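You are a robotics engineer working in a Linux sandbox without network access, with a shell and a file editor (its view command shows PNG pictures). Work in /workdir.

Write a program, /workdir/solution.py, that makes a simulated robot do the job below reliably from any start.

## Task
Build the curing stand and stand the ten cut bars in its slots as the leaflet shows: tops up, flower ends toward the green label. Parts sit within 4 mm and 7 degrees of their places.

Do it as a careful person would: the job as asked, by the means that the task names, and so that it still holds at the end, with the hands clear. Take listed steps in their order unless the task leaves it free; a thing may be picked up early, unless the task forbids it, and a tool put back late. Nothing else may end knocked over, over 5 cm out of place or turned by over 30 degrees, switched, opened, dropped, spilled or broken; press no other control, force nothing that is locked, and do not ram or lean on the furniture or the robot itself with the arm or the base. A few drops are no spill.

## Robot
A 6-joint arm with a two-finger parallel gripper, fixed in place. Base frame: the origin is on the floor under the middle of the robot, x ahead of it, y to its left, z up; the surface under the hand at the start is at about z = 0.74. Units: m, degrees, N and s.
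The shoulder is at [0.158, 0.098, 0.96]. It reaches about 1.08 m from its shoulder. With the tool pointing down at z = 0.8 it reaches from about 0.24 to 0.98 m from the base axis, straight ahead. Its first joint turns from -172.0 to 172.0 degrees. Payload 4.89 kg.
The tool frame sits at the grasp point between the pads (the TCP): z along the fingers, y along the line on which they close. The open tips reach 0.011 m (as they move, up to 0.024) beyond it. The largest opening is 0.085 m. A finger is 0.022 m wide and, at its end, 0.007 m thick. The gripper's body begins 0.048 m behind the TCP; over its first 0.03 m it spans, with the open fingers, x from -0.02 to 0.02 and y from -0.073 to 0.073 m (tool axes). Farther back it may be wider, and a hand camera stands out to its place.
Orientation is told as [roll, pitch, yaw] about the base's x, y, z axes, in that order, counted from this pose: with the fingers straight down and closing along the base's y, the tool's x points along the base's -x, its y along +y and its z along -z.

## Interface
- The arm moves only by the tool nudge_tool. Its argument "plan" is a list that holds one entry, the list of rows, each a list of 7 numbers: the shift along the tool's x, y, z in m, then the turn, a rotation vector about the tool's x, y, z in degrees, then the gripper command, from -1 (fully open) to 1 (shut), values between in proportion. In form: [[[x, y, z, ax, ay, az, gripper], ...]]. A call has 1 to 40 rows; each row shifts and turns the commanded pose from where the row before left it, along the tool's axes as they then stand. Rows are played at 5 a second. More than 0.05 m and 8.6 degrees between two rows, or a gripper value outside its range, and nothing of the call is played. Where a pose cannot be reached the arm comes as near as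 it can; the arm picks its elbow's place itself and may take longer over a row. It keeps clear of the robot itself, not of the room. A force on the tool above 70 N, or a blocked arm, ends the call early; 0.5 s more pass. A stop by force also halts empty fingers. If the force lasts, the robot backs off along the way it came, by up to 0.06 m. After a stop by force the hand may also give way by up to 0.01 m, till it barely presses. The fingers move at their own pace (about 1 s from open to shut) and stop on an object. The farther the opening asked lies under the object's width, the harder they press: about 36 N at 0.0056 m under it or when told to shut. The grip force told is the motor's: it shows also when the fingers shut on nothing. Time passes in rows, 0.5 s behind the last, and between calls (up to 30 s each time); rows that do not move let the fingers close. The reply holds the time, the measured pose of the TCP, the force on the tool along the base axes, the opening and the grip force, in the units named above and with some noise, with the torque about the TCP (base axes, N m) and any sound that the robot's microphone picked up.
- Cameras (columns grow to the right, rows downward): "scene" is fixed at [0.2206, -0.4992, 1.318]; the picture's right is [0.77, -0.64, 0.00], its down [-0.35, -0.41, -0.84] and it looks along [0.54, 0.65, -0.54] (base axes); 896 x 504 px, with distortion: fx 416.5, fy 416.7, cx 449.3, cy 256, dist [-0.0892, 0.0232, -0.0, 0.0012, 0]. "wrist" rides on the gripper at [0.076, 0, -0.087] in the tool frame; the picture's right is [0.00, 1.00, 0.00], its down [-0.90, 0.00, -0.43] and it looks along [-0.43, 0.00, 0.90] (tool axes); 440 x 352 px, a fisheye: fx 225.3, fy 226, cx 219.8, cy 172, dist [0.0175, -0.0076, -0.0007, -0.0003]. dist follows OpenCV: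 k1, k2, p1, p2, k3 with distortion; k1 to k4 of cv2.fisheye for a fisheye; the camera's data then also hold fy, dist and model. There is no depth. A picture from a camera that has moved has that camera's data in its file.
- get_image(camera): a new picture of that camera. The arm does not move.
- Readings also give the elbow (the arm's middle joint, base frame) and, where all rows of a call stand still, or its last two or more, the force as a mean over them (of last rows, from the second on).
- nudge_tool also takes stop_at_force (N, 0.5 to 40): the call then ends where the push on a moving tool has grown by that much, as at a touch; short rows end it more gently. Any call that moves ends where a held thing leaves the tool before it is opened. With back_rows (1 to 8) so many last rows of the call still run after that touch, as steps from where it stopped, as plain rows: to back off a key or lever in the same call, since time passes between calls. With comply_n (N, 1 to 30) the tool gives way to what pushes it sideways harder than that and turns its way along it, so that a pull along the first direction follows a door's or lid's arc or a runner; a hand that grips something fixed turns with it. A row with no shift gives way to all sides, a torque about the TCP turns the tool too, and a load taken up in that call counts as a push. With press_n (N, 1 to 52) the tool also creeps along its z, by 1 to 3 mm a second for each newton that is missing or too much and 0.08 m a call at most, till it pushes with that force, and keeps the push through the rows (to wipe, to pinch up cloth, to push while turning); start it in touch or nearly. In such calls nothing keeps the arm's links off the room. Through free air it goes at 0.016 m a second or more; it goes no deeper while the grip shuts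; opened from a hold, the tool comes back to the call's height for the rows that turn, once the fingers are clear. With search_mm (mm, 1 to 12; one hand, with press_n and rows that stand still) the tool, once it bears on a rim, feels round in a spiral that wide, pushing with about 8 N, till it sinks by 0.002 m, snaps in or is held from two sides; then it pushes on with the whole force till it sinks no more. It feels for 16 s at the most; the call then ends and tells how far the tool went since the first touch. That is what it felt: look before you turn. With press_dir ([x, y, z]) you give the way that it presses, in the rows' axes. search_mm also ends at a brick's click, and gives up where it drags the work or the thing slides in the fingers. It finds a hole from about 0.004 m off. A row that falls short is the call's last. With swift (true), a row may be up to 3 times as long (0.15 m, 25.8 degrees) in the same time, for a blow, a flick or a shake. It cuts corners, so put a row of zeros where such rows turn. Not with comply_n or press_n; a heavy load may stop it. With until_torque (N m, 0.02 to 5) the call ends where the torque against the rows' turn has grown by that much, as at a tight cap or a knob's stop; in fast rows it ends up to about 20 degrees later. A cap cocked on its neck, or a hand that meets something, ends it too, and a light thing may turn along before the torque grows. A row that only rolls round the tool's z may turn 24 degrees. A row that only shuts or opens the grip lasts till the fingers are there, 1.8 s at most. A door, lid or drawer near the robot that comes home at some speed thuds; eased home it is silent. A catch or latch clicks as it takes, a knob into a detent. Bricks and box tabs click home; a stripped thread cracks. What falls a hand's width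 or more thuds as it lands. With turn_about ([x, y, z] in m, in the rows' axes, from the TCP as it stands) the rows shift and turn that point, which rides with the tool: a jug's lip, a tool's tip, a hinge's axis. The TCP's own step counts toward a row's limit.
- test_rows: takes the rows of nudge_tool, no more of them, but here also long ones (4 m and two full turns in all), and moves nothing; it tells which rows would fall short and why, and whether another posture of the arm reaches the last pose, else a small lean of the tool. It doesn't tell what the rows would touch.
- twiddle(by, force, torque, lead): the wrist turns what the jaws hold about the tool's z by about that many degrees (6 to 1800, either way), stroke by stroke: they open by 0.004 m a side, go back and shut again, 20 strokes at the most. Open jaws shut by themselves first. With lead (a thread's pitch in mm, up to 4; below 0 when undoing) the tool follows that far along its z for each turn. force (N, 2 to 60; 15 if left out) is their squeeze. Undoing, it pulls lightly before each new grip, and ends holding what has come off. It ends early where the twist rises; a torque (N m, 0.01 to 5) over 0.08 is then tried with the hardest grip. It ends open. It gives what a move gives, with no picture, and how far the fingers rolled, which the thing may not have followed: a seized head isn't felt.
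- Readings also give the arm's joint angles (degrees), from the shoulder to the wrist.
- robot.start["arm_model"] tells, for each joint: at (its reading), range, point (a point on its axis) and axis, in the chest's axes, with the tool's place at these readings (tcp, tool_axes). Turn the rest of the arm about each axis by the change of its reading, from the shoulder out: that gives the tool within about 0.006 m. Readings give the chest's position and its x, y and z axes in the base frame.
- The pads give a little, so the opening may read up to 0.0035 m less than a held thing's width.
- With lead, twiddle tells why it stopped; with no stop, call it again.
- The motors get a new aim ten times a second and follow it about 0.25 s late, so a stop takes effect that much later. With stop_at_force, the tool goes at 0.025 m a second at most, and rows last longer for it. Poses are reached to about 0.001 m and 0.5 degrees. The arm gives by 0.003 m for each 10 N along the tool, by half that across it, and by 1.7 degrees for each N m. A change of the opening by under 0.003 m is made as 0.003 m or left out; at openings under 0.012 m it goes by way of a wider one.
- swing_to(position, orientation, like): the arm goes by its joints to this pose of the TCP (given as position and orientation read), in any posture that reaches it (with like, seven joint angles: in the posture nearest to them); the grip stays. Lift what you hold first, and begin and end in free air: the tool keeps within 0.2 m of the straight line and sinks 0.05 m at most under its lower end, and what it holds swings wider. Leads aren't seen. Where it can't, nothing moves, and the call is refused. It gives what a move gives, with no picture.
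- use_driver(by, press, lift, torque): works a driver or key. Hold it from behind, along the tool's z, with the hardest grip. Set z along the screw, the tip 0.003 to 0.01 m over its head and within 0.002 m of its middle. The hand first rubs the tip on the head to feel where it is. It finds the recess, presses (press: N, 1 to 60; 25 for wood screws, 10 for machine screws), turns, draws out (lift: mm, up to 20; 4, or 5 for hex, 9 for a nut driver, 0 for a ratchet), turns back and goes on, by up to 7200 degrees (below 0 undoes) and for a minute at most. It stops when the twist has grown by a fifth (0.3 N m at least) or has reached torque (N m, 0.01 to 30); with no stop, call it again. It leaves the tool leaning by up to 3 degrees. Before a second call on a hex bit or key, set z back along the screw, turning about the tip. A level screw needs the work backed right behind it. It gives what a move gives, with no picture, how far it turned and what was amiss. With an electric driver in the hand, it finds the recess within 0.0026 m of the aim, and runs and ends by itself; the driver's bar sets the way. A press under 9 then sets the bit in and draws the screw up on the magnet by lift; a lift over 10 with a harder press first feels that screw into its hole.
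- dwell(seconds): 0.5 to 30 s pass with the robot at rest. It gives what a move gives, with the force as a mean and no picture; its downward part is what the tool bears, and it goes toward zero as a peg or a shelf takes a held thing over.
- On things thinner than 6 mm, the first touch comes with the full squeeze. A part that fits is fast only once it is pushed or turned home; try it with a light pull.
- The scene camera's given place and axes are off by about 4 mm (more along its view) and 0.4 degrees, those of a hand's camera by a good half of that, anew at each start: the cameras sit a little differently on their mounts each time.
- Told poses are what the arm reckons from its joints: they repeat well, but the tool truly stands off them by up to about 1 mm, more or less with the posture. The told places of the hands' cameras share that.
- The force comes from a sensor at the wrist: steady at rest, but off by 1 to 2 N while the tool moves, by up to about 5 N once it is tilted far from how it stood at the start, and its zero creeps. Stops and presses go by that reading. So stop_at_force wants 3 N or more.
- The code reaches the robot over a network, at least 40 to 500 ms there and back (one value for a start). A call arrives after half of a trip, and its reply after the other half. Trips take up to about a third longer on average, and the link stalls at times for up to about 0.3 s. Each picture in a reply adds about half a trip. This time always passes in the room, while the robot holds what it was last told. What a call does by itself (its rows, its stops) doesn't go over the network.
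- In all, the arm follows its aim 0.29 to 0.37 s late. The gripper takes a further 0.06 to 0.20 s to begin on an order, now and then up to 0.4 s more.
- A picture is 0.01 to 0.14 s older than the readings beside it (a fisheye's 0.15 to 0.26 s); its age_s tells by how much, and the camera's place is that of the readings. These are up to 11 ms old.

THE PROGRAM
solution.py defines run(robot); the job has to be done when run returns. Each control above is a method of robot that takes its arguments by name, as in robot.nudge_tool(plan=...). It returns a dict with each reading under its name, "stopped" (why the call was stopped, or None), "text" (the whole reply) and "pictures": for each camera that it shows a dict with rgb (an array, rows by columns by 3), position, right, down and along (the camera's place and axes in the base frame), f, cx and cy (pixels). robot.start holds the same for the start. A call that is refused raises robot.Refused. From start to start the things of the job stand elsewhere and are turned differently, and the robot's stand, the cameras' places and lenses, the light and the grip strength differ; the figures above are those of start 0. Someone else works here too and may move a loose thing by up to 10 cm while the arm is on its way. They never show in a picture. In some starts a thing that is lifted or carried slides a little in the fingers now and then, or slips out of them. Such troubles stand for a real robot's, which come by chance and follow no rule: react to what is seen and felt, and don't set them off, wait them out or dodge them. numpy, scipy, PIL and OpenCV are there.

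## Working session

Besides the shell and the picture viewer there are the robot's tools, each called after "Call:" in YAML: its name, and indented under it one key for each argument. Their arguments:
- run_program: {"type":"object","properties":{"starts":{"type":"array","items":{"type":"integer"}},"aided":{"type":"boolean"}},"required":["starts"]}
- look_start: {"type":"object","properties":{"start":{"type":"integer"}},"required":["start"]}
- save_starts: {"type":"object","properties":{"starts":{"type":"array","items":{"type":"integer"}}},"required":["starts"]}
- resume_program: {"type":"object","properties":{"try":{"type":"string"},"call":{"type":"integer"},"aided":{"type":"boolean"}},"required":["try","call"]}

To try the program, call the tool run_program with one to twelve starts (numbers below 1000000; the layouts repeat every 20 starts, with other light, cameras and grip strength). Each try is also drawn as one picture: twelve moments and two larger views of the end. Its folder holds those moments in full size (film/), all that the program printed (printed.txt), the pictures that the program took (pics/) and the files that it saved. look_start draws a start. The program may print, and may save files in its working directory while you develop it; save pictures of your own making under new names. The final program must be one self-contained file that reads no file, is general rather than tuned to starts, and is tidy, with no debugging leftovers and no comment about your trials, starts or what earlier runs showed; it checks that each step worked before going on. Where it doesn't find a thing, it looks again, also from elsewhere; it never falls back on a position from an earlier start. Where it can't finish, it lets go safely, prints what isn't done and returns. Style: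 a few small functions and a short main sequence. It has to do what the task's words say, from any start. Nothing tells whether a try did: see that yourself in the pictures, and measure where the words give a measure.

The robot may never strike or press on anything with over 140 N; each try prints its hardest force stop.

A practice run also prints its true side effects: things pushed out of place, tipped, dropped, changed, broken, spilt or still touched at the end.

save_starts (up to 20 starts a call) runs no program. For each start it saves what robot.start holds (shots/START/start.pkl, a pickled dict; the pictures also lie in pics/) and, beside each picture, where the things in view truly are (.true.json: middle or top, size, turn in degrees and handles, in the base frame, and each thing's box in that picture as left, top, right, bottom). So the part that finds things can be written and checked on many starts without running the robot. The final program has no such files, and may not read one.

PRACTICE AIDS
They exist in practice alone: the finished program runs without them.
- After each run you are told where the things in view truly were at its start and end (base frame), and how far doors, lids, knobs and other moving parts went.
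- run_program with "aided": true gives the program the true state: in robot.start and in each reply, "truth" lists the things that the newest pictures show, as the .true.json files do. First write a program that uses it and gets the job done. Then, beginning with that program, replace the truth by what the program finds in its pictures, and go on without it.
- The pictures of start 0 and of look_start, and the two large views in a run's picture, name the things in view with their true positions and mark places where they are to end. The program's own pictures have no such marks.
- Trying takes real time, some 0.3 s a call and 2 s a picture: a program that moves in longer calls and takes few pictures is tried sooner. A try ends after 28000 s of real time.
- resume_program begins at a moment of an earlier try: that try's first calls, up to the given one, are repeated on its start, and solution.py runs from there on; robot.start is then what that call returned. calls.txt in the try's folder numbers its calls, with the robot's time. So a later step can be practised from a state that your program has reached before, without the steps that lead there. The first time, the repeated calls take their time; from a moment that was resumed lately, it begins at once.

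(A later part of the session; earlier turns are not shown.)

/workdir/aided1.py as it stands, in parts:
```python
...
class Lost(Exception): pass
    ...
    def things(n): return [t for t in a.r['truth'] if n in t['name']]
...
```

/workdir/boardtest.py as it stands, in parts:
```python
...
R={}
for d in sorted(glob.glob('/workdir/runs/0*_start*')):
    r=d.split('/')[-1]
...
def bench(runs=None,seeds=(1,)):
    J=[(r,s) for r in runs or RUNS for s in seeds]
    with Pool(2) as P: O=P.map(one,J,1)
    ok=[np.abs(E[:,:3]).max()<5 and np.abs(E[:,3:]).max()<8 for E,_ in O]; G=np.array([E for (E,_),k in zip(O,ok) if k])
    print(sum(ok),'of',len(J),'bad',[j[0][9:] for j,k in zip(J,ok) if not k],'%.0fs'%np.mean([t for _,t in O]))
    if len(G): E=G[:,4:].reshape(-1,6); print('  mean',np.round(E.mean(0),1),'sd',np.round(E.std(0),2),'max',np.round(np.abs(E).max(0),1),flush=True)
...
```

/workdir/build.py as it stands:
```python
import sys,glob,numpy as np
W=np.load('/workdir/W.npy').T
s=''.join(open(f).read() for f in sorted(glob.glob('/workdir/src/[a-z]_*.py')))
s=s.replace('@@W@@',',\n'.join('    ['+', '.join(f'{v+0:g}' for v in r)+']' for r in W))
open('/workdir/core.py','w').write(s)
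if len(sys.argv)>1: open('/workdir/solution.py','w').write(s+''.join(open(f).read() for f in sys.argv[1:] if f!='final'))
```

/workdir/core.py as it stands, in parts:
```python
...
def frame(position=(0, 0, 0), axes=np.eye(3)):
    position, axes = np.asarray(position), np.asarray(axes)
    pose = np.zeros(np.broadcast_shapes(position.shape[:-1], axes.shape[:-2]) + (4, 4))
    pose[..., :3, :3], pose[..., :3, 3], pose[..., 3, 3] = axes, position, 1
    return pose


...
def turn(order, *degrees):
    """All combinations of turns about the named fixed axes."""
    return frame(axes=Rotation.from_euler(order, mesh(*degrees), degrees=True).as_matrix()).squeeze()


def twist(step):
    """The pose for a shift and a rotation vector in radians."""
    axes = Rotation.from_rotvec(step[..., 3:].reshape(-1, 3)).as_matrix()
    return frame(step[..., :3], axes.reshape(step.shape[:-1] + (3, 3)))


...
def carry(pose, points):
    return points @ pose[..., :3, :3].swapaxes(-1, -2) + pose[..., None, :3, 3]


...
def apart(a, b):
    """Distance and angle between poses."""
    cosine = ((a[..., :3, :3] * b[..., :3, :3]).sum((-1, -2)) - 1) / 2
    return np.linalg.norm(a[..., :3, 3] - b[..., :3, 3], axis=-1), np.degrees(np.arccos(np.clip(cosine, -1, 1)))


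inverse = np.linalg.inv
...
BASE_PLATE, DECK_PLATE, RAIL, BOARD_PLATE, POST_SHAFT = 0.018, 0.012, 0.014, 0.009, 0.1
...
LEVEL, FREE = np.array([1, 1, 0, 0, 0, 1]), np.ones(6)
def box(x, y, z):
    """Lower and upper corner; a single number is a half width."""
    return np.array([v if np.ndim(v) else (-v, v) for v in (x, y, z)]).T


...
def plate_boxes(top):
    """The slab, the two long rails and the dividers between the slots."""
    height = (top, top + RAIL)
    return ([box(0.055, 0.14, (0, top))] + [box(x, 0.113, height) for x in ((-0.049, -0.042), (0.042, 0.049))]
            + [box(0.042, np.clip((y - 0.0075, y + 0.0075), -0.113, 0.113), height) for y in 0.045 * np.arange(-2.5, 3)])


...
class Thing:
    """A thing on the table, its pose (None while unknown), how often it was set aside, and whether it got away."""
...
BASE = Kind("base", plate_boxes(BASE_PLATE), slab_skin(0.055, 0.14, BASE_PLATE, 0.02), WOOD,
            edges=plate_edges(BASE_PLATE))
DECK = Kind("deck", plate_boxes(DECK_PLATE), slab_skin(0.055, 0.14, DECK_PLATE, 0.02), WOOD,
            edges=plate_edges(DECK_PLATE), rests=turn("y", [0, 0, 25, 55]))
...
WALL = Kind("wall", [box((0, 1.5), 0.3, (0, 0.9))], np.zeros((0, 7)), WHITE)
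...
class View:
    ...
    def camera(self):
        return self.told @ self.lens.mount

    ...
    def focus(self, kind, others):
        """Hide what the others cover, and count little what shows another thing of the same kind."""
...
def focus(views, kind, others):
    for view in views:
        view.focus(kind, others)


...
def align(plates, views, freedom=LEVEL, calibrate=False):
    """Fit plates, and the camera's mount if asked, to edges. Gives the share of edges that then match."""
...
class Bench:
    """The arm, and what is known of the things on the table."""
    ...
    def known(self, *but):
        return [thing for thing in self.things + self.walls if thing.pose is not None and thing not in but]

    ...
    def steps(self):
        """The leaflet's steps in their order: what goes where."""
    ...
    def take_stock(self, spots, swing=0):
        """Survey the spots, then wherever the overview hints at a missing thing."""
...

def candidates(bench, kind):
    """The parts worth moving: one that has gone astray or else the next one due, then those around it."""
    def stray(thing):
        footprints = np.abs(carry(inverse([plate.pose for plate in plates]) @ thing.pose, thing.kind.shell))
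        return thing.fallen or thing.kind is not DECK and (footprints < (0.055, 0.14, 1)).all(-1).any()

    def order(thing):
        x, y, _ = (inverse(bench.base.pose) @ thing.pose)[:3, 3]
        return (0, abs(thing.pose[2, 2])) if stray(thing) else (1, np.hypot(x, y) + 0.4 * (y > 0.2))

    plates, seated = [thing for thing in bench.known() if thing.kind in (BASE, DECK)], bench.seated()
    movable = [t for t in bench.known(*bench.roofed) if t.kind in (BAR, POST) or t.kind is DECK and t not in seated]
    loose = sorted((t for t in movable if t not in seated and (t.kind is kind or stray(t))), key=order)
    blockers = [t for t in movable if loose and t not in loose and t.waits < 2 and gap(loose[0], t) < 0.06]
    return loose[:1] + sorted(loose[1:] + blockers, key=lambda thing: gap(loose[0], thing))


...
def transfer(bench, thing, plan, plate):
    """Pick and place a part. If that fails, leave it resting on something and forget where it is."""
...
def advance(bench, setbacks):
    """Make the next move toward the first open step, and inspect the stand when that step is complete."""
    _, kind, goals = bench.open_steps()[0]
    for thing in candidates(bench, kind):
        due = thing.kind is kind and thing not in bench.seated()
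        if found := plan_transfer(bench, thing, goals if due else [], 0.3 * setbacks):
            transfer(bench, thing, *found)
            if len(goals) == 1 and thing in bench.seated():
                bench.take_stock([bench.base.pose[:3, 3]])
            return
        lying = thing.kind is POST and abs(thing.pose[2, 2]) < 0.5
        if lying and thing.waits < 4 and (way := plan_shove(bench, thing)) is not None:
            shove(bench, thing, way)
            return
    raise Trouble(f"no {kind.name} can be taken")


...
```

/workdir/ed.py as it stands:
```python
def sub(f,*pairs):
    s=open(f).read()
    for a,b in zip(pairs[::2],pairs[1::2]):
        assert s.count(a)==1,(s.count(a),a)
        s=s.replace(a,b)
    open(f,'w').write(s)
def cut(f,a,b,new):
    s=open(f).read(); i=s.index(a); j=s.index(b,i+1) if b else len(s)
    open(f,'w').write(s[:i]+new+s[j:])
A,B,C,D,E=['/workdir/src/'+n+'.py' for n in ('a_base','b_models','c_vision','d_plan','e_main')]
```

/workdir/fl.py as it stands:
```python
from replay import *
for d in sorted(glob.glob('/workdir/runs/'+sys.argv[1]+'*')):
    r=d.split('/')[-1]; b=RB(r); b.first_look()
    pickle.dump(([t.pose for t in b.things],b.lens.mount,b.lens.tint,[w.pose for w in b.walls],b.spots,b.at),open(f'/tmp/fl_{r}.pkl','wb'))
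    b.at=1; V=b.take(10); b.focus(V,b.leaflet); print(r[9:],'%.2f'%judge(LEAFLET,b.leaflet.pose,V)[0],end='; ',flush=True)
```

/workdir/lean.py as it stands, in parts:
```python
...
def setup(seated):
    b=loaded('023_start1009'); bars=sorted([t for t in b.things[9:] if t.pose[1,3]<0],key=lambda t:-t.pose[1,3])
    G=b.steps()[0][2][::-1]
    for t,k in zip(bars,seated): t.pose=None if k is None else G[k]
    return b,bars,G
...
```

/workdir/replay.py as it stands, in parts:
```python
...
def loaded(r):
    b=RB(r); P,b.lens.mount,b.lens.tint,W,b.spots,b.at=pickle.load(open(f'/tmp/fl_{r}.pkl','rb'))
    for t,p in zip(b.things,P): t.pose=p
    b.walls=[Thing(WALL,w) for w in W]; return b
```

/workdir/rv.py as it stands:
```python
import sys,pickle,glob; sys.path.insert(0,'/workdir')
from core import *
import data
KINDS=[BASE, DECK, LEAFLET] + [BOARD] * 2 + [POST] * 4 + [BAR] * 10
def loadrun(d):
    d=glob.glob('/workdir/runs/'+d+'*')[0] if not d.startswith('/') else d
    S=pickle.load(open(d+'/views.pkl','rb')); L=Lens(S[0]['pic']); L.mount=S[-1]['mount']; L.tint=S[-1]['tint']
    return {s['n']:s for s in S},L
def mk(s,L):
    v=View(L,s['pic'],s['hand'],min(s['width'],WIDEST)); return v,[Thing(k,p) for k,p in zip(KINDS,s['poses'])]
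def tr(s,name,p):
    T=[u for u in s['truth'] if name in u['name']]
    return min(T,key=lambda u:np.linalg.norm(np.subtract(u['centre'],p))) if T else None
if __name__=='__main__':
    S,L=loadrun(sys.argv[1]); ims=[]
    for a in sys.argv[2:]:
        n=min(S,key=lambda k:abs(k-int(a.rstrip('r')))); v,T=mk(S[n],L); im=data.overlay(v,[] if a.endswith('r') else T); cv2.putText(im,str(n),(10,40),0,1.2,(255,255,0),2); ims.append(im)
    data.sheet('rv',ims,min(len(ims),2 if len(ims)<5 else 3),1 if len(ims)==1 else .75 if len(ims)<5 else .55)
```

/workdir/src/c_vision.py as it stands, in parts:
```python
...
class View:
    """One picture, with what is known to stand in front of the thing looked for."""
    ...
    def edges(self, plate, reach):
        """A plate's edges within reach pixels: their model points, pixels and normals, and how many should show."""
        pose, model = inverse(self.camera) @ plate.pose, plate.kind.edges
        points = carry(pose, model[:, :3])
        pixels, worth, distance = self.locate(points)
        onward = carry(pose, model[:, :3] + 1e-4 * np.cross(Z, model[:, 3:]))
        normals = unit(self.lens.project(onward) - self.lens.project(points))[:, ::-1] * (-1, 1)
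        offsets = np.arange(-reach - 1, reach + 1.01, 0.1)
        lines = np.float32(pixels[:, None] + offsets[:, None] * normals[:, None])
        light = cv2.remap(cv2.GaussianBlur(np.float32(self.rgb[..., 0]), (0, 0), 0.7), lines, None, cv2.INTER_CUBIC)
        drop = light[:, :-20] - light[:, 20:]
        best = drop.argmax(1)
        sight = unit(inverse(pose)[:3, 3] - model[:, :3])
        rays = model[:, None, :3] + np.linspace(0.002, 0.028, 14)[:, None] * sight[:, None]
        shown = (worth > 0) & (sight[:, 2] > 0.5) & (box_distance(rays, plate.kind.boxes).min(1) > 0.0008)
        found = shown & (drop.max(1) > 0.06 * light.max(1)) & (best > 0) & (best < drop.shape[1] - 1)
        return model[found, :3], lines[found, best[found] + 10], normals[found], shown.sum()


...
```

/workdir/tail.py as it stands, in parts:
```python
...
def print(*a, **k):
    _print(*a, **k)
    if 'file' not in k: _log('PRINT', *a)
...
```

View /workdir/v/rv.png

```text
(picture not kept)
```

```bash
cd /workdir && cat > aimtest.py <<'EOF'
# single-view plate alignment vs truth, on aided runs
from rv import *
import core,os
def cases():
    C=[]
    for d in sorted(glob.glob('/workdir/runs/0*_start*')):
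        if int(d.split('/')[-1][:3]) not in (15,16,17,20,24) or not os.path.exists(d+'/views.pkl'): continue
        S,L=loadrun(d); ns=sorted(S); first=None
        for i,n in enumerate(ns):
            s=S[n]
            if 'track' not in s or not s['truth'] or s['track'][0]=='deck': continue
            v,T=mk(S[ns[i-1]],L); v,_=mk(s,L); v.rgb=v.rgb.copy()
            K=[t for t in T if t.pose is not None]
            if T[0].pose is None or T[1].pose is None: continue
            held=min([t for t in K if t.kind.name==s['track'][0]],key=lambda t:apart(t.pose,S[ns[i-1]]['hand'])[0]); held.pose=v.camera@s['track'][1]
            pl=T[1] if T[1].pose[2,3]>.8 else T[0]; rel=(inverse(pl.pose)@held.pose)[:3,3]
            if abs(rel[0])>.06 or abs(rel[1])>.15: continue
            u=tr(s,pl.kind.name,pl.pose[:3,3])
            if not u: continue
            P=frame((*u['centre'][:2],pl.pose[2,3]))@turn('z',u['yaw']+90); P=min(P@turn('z',[0,180]),key=lambda p:apart(p,pl.pose)[1])
            C.append((d[-13:],n,v,pl,[t for t in K if t is not pl],rel,P,held.kind.name))
    return C
C=cases()
def ev(thr=.8,off=0,show=False):
    R=np.random.default_rng(0); E=[];M=[];E0=[]
    for d,n,v,pl,O,rel,P,k in C:
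        v.focus(pl.kind,O); start=pl.pose@twist(R.normal(size=6)*LEVEL*off*np.repeat([.001,.007],3)); s=Thing(pl.kind,start); m=core.align([s],[v])
        E.append((carry(s.pose,rel[None])-carry(P,rel[None]))[0,:2]*1e3); M.append(m)
    E=np.array(E);M=np.array(M); D=np.array([c[0] for c in C])
    for d in set(D): E[D==d]-=np.median(E[D==d],0)
    r=np.linalg.norm(E,axis=1); o=''
    for name,sel in (('low',[c[3].kind is BASE and c[7]=='bar' for c in C]),('post',[c[7]=='post' for c in C]),('up',[c[3].kind is DECK for c in C])):
        sel=np.array(sel); a=sel&(M>thr); o+=' | %s %d acc %d med %.2f >1.5:%d >2.5:%d (all %d) minM %.2f'%(name,sel.sum(),a.sum(),np.median(r[a]),(r[a]>1.5).sum(),(r[a]>2.5).sum(),(r[sel]>2.5).sum(),M[sel].min())
    print(off,o)
    if show: print([(c[0],c[1],round(m,2),np.round(e,1).tolist()) for c,m,e,q in zip(C,M.tolist(),E,r) if q>2.2])
if __name__=='__main__': ev(); ev(off=2)
EOF
cat > t3.py <<'EOF'
from aimtest import *
ev(show=True); ev(off=2)
E0={k:k.edges for k in (BASE,DECK)}
for xr in (.049,):
  for k,top in ((BASE,BASE_PLATE),(DECK,DECK_PLATE)):
    k.edges=np.r_[E0[k],[(xr*s,y,top+RAIL,s,0,0) for s in (-1,1) for y in np.linspace(-.1,.1,21)]]
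  print('rail',xr); ev(); ev(off=2)
EOF
time ./py t3.py
```

```text
0  | low 96 acc 81 med 0.50 >1.5:2 >2.5:1 (all 4) minM 0.44 | post 65 acc 57 med 0.70 >1.5:3 >2.5:1 (all 1) minM 0.35 | up 65 acc 9 med 0.63 >1.5:0 >2.5:0 (all 4) minM 0.32
[('s/015_start11', 215, 0.54, [-3.1, 0.3]), ('ns/015_start2', 68, 0.5, [-4.8, 0.0]), ('s/015_start64', 321, 0.55, [-2.4, 0.8]), ('ns/016_start3', 114, 0.62, [-6.1, 0.8]), ('ns/016_start5', 271, 0.41, [-6.4, -1.7]), ('ns/017_start2', 330, 1.0, [-1.1, 3.7]), ('s/020_start10', 308, 0.62, [-3.4, 1.9]), ('024_start1006', 68, 0.85, [-4.8, 0.4]), ('024_start1008', 68, 0.65, [-4.8, 1.2])]
2  | low 96 acc 81 med 0.51 >1.5:2 >2.5:1 (all 6) minM 0.40 | post 65 acc 57 med 0.67 >1.5:3 >2.5:1 (all 1) minM 0.35 | up 65 acc 9 med 0.59 >1.5:0 >2.5:0 (all 5) minM 0.22
rail 0.049
0  | low 96 acc 51 med 0.51 >1.5:0 >2.5:0 (all 0) minM 0.52 | post 65 acc 46 med 0.63 >1.5:2 >2.5:1 (all 2) minM 0.35 | up 65 acc 0 med nan >1.5:0 >2.5:0 (all 1) minM 0.32
2  | low 96 acc 50 med 0.48 >1.5:0 >2.5:0 (all 0) minM 0.52 | post 65 acc 47 med 0.63 >1.5:2 >2.5:1 (all 2) minM 0.35 | up 65 acc 0 med nan >1.5:0 >2.5:0 (all 1) minM 0.32
numpy/_core/fromnumeric.py:3860: RuntimeWarning: Mean of empty slice.
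  return _methods._mean(a, axis=axis, dtype=dtype,
numpy/_core/_methods.py:144: RuntimeWarning: invalid value encountered in scalar divide
  ret = ret.dtype.type(ret / rcount)

real	0m34.096s
user	0m32.291s
sys	0m1.631s
```

```bash
cd /workdir && cat > t3.py <<'EOF'
from aimtest import *
import inspect,textwrap,warnings; warnings.simplefilter('ignore')
src=textwrap.dedent(inspect.getsource(View.edges))
E0={k:k.edges for k in (BASE,DECK)}
for w in (2.5,4,6):
    exec(src.replace('best = drop.argmax(1)',f'best = (drop / (1 + (offsets[10:-10] / {w}) ** 2)).argmax(1)'),core.__dict__); View.edges=core.edges
    for n in (0,7):
        for k,top in ((BASE,BASE_PLATE),(DECK,DECK_PLATE)):
            k.edges=np.r_[E0[k],np.reshape([(.049*s,y,top+RAIL,s,0,0) for s in (-1,1) for y in np.linspace(-.1,.1,n)],(-1,6))]
        print('w',w,'rail',n); ev(); ev(off=2.5)
EOF
time ./py t3.py
```

```text
w 2.5 rail 0
0  | low 96 acc 92 med 0.48 >1.5:1 >2.5:0 (all 0) minM 0.44 | post 65 acc 58 med 0.65 >1.5:4 >2.5:1 (all 1) minM 0.35 | up 65 acc 19 med 0.54 >1.5:1 >2.5:0 (all 1) minM 0.35
2.5  | low 96 acc 91 med 0.55 >1.5:3 >2.5:0 (all 4) minM 0.40 | post 65 acc 57 med 0.63 >1.5:3 >2.5:1 (all 3) minM 0.35 | up 65 acc 19 med 0.51 >1.5:1 >2.5:0 (all 4) minM 0.23
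w 2.5 rail 7
0  | low 96 acc 89 med 0.49 >1.5:1 >2.5:0 (all 0) minM 0.52 | post 65 acc 58 med 0.65 >1.5:4 >2.5:1 (all 1) minM 0.35 | up 65 acc 13 med 0.52 >1.5:0 >2.5:0 (all 1) minM 0.35
2.5  | low 96 acc 89 med 0.52 >1.5:2 >2.5:0 (all 3) minM 0.50 | post 65 acc 56 med 0.61 >1.5:3 >2.5:1 (all 3) minM 0.35 | up 65 acc 15 med 0.56 >1.5:1 >2.5:0 (all 4) minM 0.28
w 4 rail 0
0  | low 96 acc 89 med 0.51 >1.5:2 >2.5:0 (all 0) minM 0.44 | post 65 acc 58 med 0.68 >1.5:4 >2.5:1 (all 1) minM 0.35 | up 65 acc 14 med 0.52 >1.5:0 >2.5:0 (all 1) minM 0.35
2.5  | low 96 acc 89 med 0.50 >1.5:2 >2.5:0 (all 3) minM 0.40 | post 65 acc 57 med 0.67 >1.5:4 >2.5:1 (all 3) minM 0.33 | up 65 acc 13 med 0.53 >1.5:0 >2.5:0 (all 5) minM 0.22
w 4 rail 7
0  | low 96 acc 86 med 0.53 >1.5:1 >2.5:0 (all 0) minM 0.52 | post 65 acc 57 med 0.64 >1.5:4 >2.5:1 (all 1) minM 0.35 | up 65 acc 5 med 0.79 >1.5:0 >2.5:0 (all 1) minM 0.35
2.5  | low 96 acc 84 med 0.48 >1.5:1 >2.5:0 (all 3) minM 0.46 | post 65 acc 56 med 0.63 >1.5:3 >2.5:1 (all 3) minM 0.35 | up 65 acc 5 med 0.78 >1.5:0 >2.5:0 (all 5) minM 0.28
w 6 rail 0
0  | low 96 acc 88 med 0.50 >1.5:1 >2.5:0 (all 0) minM 0.44 | post 65 acc 58 med 0.70 >1.5:4 >2.5:1 (all 1) minM 0.35 | up 65 acc 9 med 0.58 >1.5:0 >2.5:0 (all 1) minM 0.35
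2.5  | low 96 acc 87 med 0.49 >1.5:1 >2.5:0 (all 3) minM 0.40 | post 65 acc 56 med 0.69 >1.5:3 >2.5:1 (all 3) minM 0.33 | up 65 acc 11 med 0.48 >1.5:0 >2.5:0 (all 7) minM 0.24
w 6 rail 7
0  | low 96 acc 82 med 0.50 >1.5:1 >2.5:0 (all 0) minM 0.49 | post 65 acc 57 med 0.69 >1.5:4 >2.5:1 (all 1) minM 0.35 | up 65 acc 3 med 0.81 >1.5:0 >2.5:0 (all 1) minM 0.35
2.5  | low 96 acc 82 med 0.50 >1.5:1 >2.5:0 (all 2) minM 0.46 | post 65 acc 56 med 0.71 >1.5:3 >2.5:1 (all 3) minM 0.31 | up 65 acc 3 med 0.83 >1.5:0 >2.5:0 (all 4) minM 0.23
real	1m27.103s
user	1m24.850s
sys	0m1.775s
```

```bash
cd /workdir && cat > t1.py <<'EOF'
from ed import *
sub(C,'best = drop.argmax(1)','best = (drop / (16 + offsets[10:-10] ** 2)).argmax(1)')
cut(E,'def candidates(','    movable = [','''def astray(bench, thing):
    """Whether a loose part got away or lies over a plate."""
    plates = inverse([plate.pose for plate in bench.known() if plate.kind in (BASE, DECK)])
    footprints = np.abs(carry(plates @ thing.pose, thing.kind.shell))
    return thing.fallen or thing.kind is not DECK and (footprints < (0.055, 0.14, 1)).all(-1).any()


def candidates(bench, kind):
    """The parts worth moving: one that has gone astray or else the next one due, then those around it."""
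    def order(thing):
        x, y, _ = (inverse(bench.base.pose) @ thing.pose)[:3, 3]
        return (0, abs(thing.pose[2, 2])) if astray(bench, thing) else (1, np.hypot(x, y) + 0.4 * (y > 0.2))

    seated = bench.seated()
''')
sub(E,'''    """Make the next move toward the first open step, and inspect the stand when that step is complete."""''','''    """Make the next move toward the first open step. Inspect the stand after each step and each stray part."""''',
'''            transfer(bench, thing, *found)
            if len(goals) == 1 and thing in bench.seated():
''','''            rescued = astray(bench, thing)
            transfer(bench, thing, *found)
            if rescued or len(goals) == 1 and thing in bench.seated():
''')
sub(B,'''    height = (top, top + RAIL)
    return ([box(0.055, 0.14, (0, top))] + [box(x, 0.113, height) for x in ((-0.049, -0.042), (0.042, 0.049))]
            + [box(0.042, np.clip((y - 0.0075, y + 0.0075), -0.113, 0.113), height) for y in 0.045 * np.arange(-2.5, 3)])
''','''    height, dividers = (top, top + RAIL), 0.045 * np.arange(-2.5, 3)[:, None] + (-0.0075, 0.0075)
    return ([box(0.055, 0.14, (0, top))] + [box(x, 0.113, height) for x in ((-0.049, -0.042), (0.042, 0.049))]
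            + [box(0.042, y, height) for y in np.clip(dividers, -0.113, 0.113)])
''')
EOF
python3 t1.py; python3 build.py; awk 'length>120' core.py; (./py fl.py 01[567] > /tmp/a.txt 2>&1 &) ; time ./py fl.py 02[023]; sleep 5; cat /tmp/a.txt
```

```text
10 0.68; 12 0.71; 9 0.79; 1000 0.77; 1001 0.75; 1002 0.72; 1003 0.71; 1004 0.82; 1005 0.73; 1006 0.71; 1007 0.70; 1008 0.76; 1009 0.81; 1010 0.67; 1011 0.76; 1012 0.74; 0 0.77; 11 0.78; 2 0.67; 64 0.78; 1 0.75; 3 0.71; 5 0.74; 6 0.79; 2 0.67; 4 0.79; 7 0.75; 
real	7m55.883s
user	7m29.767s
sys	0m9.042s
```

```bash
cd /workdir && cat > mkres2.py <<'EOF'
# writes /tmp/resume.py from a replay bench
import numpy as np
def write(b):
    l=lambda a: None if a is None else np.round(a,7).tolist()
    open('/tmp/resume.py','w').write(f'''
def _first(self, swing=0):
    for t, p in zip(self.things, {[l(t.pose) for t in b.things]}):
        t.pose = None if p is None else np.array(p); t.fallen = p is None
    self.lens.mount, self.lens.tint = np.array({l(b.lens.mount)}), np.float32({l(b.lens.tint)})
    self.walls, self.spots = [Thing(WALL, np.array(p)) for p in {[l(t.pose) for t in b.walls]}], np.array({l(b.spots)})
    self.take_stock([self.base.pose[:3, 3]])
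Bench.first_look = _first
''')
EOF
cat > t3.py <<'EOF'
from lean import *
from mkres2 import write
b,bars,G=setup([0,2,3,None]); write(b)
EOF
./py t3.py; python3 build.py tail.py /tmp/resume.py
```

```text
(no output)
```

Call:
resume_program:
  try: "023_start1009"
  call: 178
  aided: true

```text
start 1009: the program ran to its end; ended at 449 s after 8 calls; force stops 0; side effects: none; picture: runs/025_start1009/film.png
truly, at the start (base frame, m): curing stand base middle [0.757, -0.001, 0.756], turned -94.0 degrees; upper deck middle [0.583, 0.021, 0.753], turned -84.0 degrees; cut soap bar middle [0.658, 0.429, 0.788], turned -86.0 degrees; cut soap bar middle [0.662, 0.379, 0.788], turned -86.0 degrees; cut soap bar middle [0.666, 0.329, 0.788], turned -86.0 degrees; cut soap bar middle [0.669, 0.279, 0.788], turned -86.0 degrees; cut soap bar middle [0.673, 0.229, 0.788], turned -86.0 degrees; stand post middle [0.77, 0.377, 0.815], turned -86.0 degrees; stand post middle [0.776, 0.297, 0.815], turned -86.0 degrees; cut soap bar middle [0.637, -0.195, 0.788], turned -90.0 degrees; cut soap bar middle [0.637, -0.245, 0.788], turned -90.0 degrees; cut soap bar middle [0.637, -0.295, 0.788], turned -90.0 degrees; cut soap bar middle [0.637, -0.345, 0.788], turned -90.0 degrees; cut soap bar middle [0.637, -0.395, 0.788], turned -90.0 degrees; stand post middle [0.745, -0.255, 0.815], turned -90.0 degrees; stand post middle [0.745, -0.335, 0.815], turned -90.0 degrees
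truly, at the end (base frame, m): curing stand base middle [0.757, -0.001, 0.756], turned -93.0 degrees; upper deck middle [0.583, 0.021, 0.753], turned -84.0 degrees; cut soap bar middle [0.658, 0.429, 0.788], turned -86.0 degrees; cut soap bar middle [0.662, 0.379, 0.788], turned -86.0 degrees; cut soap bar middle [0.666, 0.329, 0.788], turned -86.0 degrees; cut soap bar middle [0.669, 0.279, 0.788], turned -86.0 degrees; cut soap bar middle [0.673, 0.229, 0.788], turned -86.0 degrees; stand post middle [0.77, 0.377, 0.815], turned -86.0 degrees; stand post middle [0.776, 0.297, 0.815], turned -86.0 degrees; cut soap bar middle [0.762, 0.089, 0.796], turned -94.0 degrees; cut soap bar middle [0.751, -0.074, 0.792], turned -93.0 degrees; cut soap bar middle [0.756, 0.007, 0.798], turned -93.0 degrees; cut soap bar middle [0.754, -0.029, 0.797], turned -93.0 degrees; cut soap bar middle [0.637, -0.395, 0.788], turned -90.0 degrees; stand post middle [0.745, -0.255, 0.815], turned -90.0 degrees; stand post middle [0.745, -0.335, 0.815], turned -90.0 degrees
oose = sorted((t for t in movable if t not in seated and (t.kind is kind or stray(t))), key=order)
  File "solution.py", line 1081, in <genexpr>
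    loose = sorted((t for t in movable if t not in seated and (t.kind is kind or stray(t))), key=order)
                                                                                 ^^^^^
NameError: name 'stray' is not defined. Did you mean: 'astray'?
```

```bash
cd /workdir && sed -i 's/(t.kind is kind or stray(t))/(t.kind is kind or astray(bench, t))/' src/e_main.py && python3 build.py tail.py /tmp/resume.py && cat > lint.py <<'EOF'
# undefined global names in core.py
import dis,builtins,types,sys; sys.path.insert(0,'/workdir'); import core
def walk(c):
    for i in dis.get_instructions(c):
        if i.opname=='LOAD_GLOBAL' and not hasattr(core,i.argval) and not hasattr(builtins,i.argval): print('undefined',i.argval,c.co_name)
    for k in c.co_consts:
        if isinstance(k,types.CodeType): walk(k)
s=open('/workdir/core.py').read(); walk(compile(s,'c','exec'))
import re
for n in re.findall(r'^\s*def (\w+)',s,re.M)+re.findall(r'\b[A-Z][A-Z_]{2,}\b',s):
    if len(re.findall(r'\b'+n+r'\b',s))<2 and n!='run': print('unused',n)
print([i+1 for i,l in enumerate(s.split('\n')) if len(l)>120])
EOF
./py lint.py
```

```text
unused TCP
unused INTER_CUBIC
[]
```

Call:
resume_program:
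  try: "023_start1009"
  call: 178
  aided: true

```text
start 1009: the program ran to its end; ended at 1163 s after 306 calls; force stops 0; side effects: none; picture: runs/026_start1009/film.png
truly, at the start (base frame, m): curing stand base middle [0.757, -0.001, 0.756], turned -94.0 degrees; upper deck middle [0.583, 0.021, 0.753], turned -84.0 degrees; cut soap bar middle [0.658, 0.429, 0.788], turned -86.0 degrees; cut soap bar middle [0.662, 0.379, 0.788], turned -86.0 degrees; cut soap bar middle [0.666, 0.329, 0.788], turned -86.0 degrees; cut soap bar middle [0.669, 0.279, 0.788], turned -86.0 degrees; cut soap bar middle [0.673, 0.229, 0.788], turned -86.0 degrees; stand post middle [0.77, 0.377, 0.815], turned -86.0 degrees; stand post middle [0.776, 0.297, 0.815], turned -86.0 degrees; cut soap bar middle [0.637, -0.195, 0.788], turned -90.0 degrees; cut soap bar middle [0.637, -0.245, 0.788], turned -90.0 degrees; cut soap bar middle [0.637, -0.295, 0.788], turned -90.0 degrees; cut soap bar middle [0.637, -0.345, 0.788], turned -90.0 degrees; cut soap bar middle [0.637, -0.395, 0.788], turned -90.0 degrees; stand post middle [0.745, -0.255, 0.815], turned -90.0 degrees; stand post middle [0.745, -0.335, 0.815], turned -90.0 degrees
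truly, at the end (base frame, m): curing stand base middle [0.756, -0.001, 0.756], turned -94.0 degrees; upper deck middle [0.755, -0.001, 0.871], turned -94.0 degrees; cut soap bar middle [0.761, 0.089, 0.908], turned -94.0 degrees; cut soap bar middle [0.757, 0.044, 0.908], turned -94.0 degrees; cut soap bar middle [0.754, -0.001, 0.908], turned -93.0 degrees; cut soap bar middle [0.751, -0.046, 0.908], turned -93.0 degrees; cut soap bar middle [0.748, -0.09, 0.908], turned -93.0 degrees; stand post middle [0.722, 0.129, 0.808], turned -159.0 degrees; stand post middle [0.806, 0.124, 0.808], turned -58.0 degrees; cut soap bar middle [0.762, 0.088, 0.796], turned -94.0 degrees; cut soap bar middle [0.75, -0.091, 0.796], turned -93.0 degrees; cut soap bar middle [0.752, -0.047, 0.796], turned -94.0 degrees; cut soap bar middle [0.758, 0.043, 0.796], turned -94.0 degrees; cut soap bar middle [0.755, -0.001, 0.796], turned -94.0 degrees; stand post middle [0.79, -0.131, 0.808], turned -105.0 degrees; stand post middle [0.706, -0.126, 0.808], turned -108.0 degrees
Looking again: the hand is empty
Looking again: stopped in row 9: the held thing left the tool; the commanded pose is now the measured one
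The stand is built and holds all ten bars.
```

```bash
cd /workdir && ./py sm.py 026 | cut -c1-200; cat > t3.py <<'EOF'
from replay import *
from mkres2 import write
b=loaded('023_start1008'); S=b.steps(); bars=sorted([t for t in b.things[9:] if t.pose[1,3]<0],key=lambda t:-t.pose[1,3])
for t,g in zip(bars,S[0][2]): t.pose=g
po=sorted(b.things[5:9],key=lambda t:t.pose[1,3]); po[0].pose,po[1].pose,po[2].pose=S[1][2][0],S[1][2][2],None
write(b)
EOF
./py t3.py; python3 build.py tail.py /tmp/resume.py
```

```text
== 026_start1009
8 bar 78 -18>+30 w78.0 b.94(-1.1 -0.5) (-0.3 -1.1 2.2)t2 dz2.6
27 bar 78 +11>+20 w78.4 b.98(-1.3 -0.6) (0.5 -0.4 1.6)t3 dz2.1
46 bar 78 +2>+10 w78.0
  !55 the hand is empty
63 bar 78 +10>-20 w78.0 b.37(0.2 -0.4) (-0.4 0.5 2.5)t2 dz2.2
82 bar 40 +13>+0
  !91 stopped in row 9: the held thing left the tool; the commanded pose is  <FOUND bar(754 -32 803) e(-1.0 -1.9 5.6) tilt 33>
100 bar 78 +12>+20 w78.0 b.95(-1.2 -0.3) (0.3 -0.5 1.6)t1 dz1.4
119 bar 78 +2>+10 w78.0 b.91(-0.3 -0.8) (-0.2 0.1 1.3)t2 dz2.2
138 bar 40 +49>-40 b.59(0.3 -0.8) (1.5 -0.6 1.8)t1 dz2.1
159 post 32 +1>+0 b.92(0.2 -1.1) (-0.5 0.0 0.6)t0 > (-0.5 0.0 -0.8) r0.0 dz-1.3
171 post 32 +1>+0 b.96(-0.2 -1.1) (-0.4 -0.5 0.3)t1 > (-0.4 -0.5 -1.0) r0.0 dz-1.5
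183 post 32 +0>+0 b.97(0.4 -0.5) (0.1 -0.6 -0.3)t1 > (0.1 -0.6 0.3) r0.0 dz0.4
195 post 32 +0>+0 b.97(-0.1 -1.1) (0.3 -0.6 0.4)t0 > (0.3 -0.6 -1.0) r-0.0 dz-1.3
216 deck 78 +0>+0 d.96(-0.0 -0.5) w63.3 (0.9 -1.1 0.8)t0 dz0.1
237 bar 40 +55>-35 d.76(0.8 -0.5) (0.9 -1.1 1.1)t0 dz1.4
249 bar 40 +55>-35 d.61(0.2 -1.5) (1.0 -0.5 1.2)t0 dz1.0
261 bar 40 +56>-35 d.64(0.4 -1.5) (1.2 -0.5 1.8)t0 dz1.4
273 bar 40 +55>-35 d.88(0.8 -0.9) (0.8 -0.3 1.1)t0 dz1.2
285 bar 40 +60>-30 d.79(0.4 -0.5) (0.6 -0.1 1.4)t1 dz1.3
  !306 The stand is built and holds all ten bars. <cpu 85>
```

Call:
resume_program:
  try: "023_start1008"
  call: 260
  aided: true

```text
start 1008: the program ran to its end; ended at 879 s after 148 calls; force stops 0; side effects: none; picture: runs/027_start1008/film.png
truly, at the start (base frame, m): curing stand base middle [0.632, 0.026, 0.756], turned -90.0 degrees; upper deck middle [0.478, 0.025, 0.753], turned -90.0 degrees; cut soap bar middle [0.54, 0.449, 0.788], turned -96.0 degrees; cut soap bar middle [0.534, 0.399, 0.788], turned -96.0 degrees; cut soap bar middle [0.529, 0.349, 0.788], turned -96.0 degrees; cut soap bar middle [0.523, 0.3, 0.788], turned -96.0 degrees; cut soap bar middle [0.517, 0.25, 0.788], turned -96.0 degrees; stand post middle [0.64, 0.377, 0.815], turned -96.0 degrees; stand post middle [0.632, 0.297, 0.815], turned -96.0 degrees; cut soap bar middle [0.581, -0.191, 0.788], turned -100.0 degrees; cut soap bar middle [0.572, -0.24, 0.788], turned -100.0 degrees; cut soap bar middle [0.563, -0.289, 0.788], turned -100.0 degrees; cut soap bar middle [0.554, -0.338, 0.788], turned -100.0 degrees; cut soap bar middle [0.545, -0.388, 0.788], turned -100.0 degrees; stand post middle [0.676, -0.269, 0.815], turned -100.0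 degrees; stand post middle [0.662, -0.348, 0.815], turned -100.0 degrees
truly, at the end (base frame, m): curing stand base middle [0.63, 0.032, 0.756], turned -90.0 degrees; upper deck middle [0.63, 0.033, 0.871], turned -90.0 degrees; cut soap bar middle [0.631, 0.124, 0.908], turned -90.0 degrees; cut soap bar middle [0.629, 0.079, 0.908], turned -90.0 degrees; cut soap bar middle [0.629, 0.034, 0.908], turned -90.0 degrees; cut soap bar middle [0.629, -0.011, 0.908], turned -90.0 degrees; cut soap bar middle [0.628, -0.056, 0.908], turned -90.0 degrees; stand post middle [0.589, 0.16, 0.808], turned -169.0 degrees; stand post middle [0.673, 0.16, 0.808], turned 82.0 degrees; cut soap bar middle [0.632, 0.123, 0.796], turned -90.0 degrees; cut soap bar middle [0.631, 0.077, 0.796], turned -91.0 degrees; cut soap bar middle [0.631, 0.033, 0.796], turned -90.0 degrees; cut soap bar middle [0.63, -0.012, 0.796], turned -90.0 degrees; cut soap bar middle [0.628, -0.057, 0.796], turned -90.0 degrees; stand post middle [0.671, -0.096, 0.808], turned -95.0 degrees; stand post middle [0.587, -0.096, 0.808], turned -116.0 degrees
The stand is built and holds all ten bars.
```

```bash
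cd /workdir && ./py sm.py 027 | cut -c1-220; grep -n "base(" runs/027_start1008/log.txt | cut -c1-100 | head -20; python3 build.py final; cp solution.py final_v2.py; rm -rf src_bak6; cp -r src src_bak6
```

```text
== 027_start1008
8 post 32 +16>-75 b.92(-1.4 1.4) (0.4 0.7 1.3)t179 > (0.4 0.7 -1.3) r0.0 dz12.5 dz-1.1
31 post 32 +1>+0 b.96(-0.2 0.5) (-0.2 -0.2 -0.4)t1 > (-0.2 -0.2 -1.2) r-0.0 dz-0.9
52 deck 78 +0>+0 d.97(-0.1 1.5) w63.3 (-1.0 -0.2 0.4)t0 dz0.2
73 bar 40 +55>-35 d.84(-0.5 1.4) (0.4 0.5 2.5)t1 dz2.5
85 bar 40 +50>-40 d.68(-0.2 1.5) (1.9 -0.2 2.9)t3 dz15.2 dz15.1 dz5.4
101 bar 40 +45>-45 d.58(-0.6 1.1) (-0.3 0.6 4.9)t3 dz6.1 dz5.4
115 bar 40 +55>-35 d.70(-0.6 1.1) (0.3 0.6 2.1)t1 dz2.1
127 bar 40 +50>-40 d.71(-0.6 1.4) (0.6 0.6 1.6)t1 dz1.4
  !148 The stand is built and holds all ten bars. <cpu 36>
2:[8 558]   align 0.98 4 base(630 33 756) e(-0.1 0.8 0.0) tilt 0/0.0 dyaw 0.5
4:[8 558]   align 0.98 4 base(630 33 756) e(-0.1 0.8 0.0) tilt 0/0.0 dyaw 0.5
6:      base(630 33 756) e(-0.1 0.8 0.0) tilt 0/0.0 dyaw 0.5 
20:[16 586]   align 0.92 1 base(629 33 756) e(-1.4 1.4 0.0) tilt 0/0.0 dyaw 0.1
26:[31 618]   align 0.97 4 base(630 33 756) e(-0.3 0.9 0.0) tilt 0/0.0 dyaw -0.5
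28:[31 618]   align 0.97 4 base(630 33 756) e(-0.3 0.9 0.0) tilt 0/0.0 dyaw -0.5
30:      base(630 33 756) e(-0.3 0.9 0.0) tilt 0/0.0 dyaw -0.5 
44:[39 639]   align 0.96 1 base(630 32 756) e(-0.2 0.5 0.0) tilt 0/0.0 dyaw -0.6
49:[52 664]   align 0.95 4 base(630 33 756) e(-0.3 0.9 0.0) tilt 0/0.0 dyaw -0.5
51:[52 664]   align 0.95 4 base(630 33 756) e(-0.3 0.9 0.0) tilt 0/0.0 dyaw -0.5
53:      base(630 33 756) e(-0.3 0.9 0.0) tilt 0/0.0 dyaw -0.5 
77:      base(629 34 756) e(-0.7 1.6 0.0) tilt 0/0.0 dyaw -0.5 
136:      base(629 34 756) e(-0.7 1.8 -0.0) tilt 0/0.0 dyaw -0.5 
```

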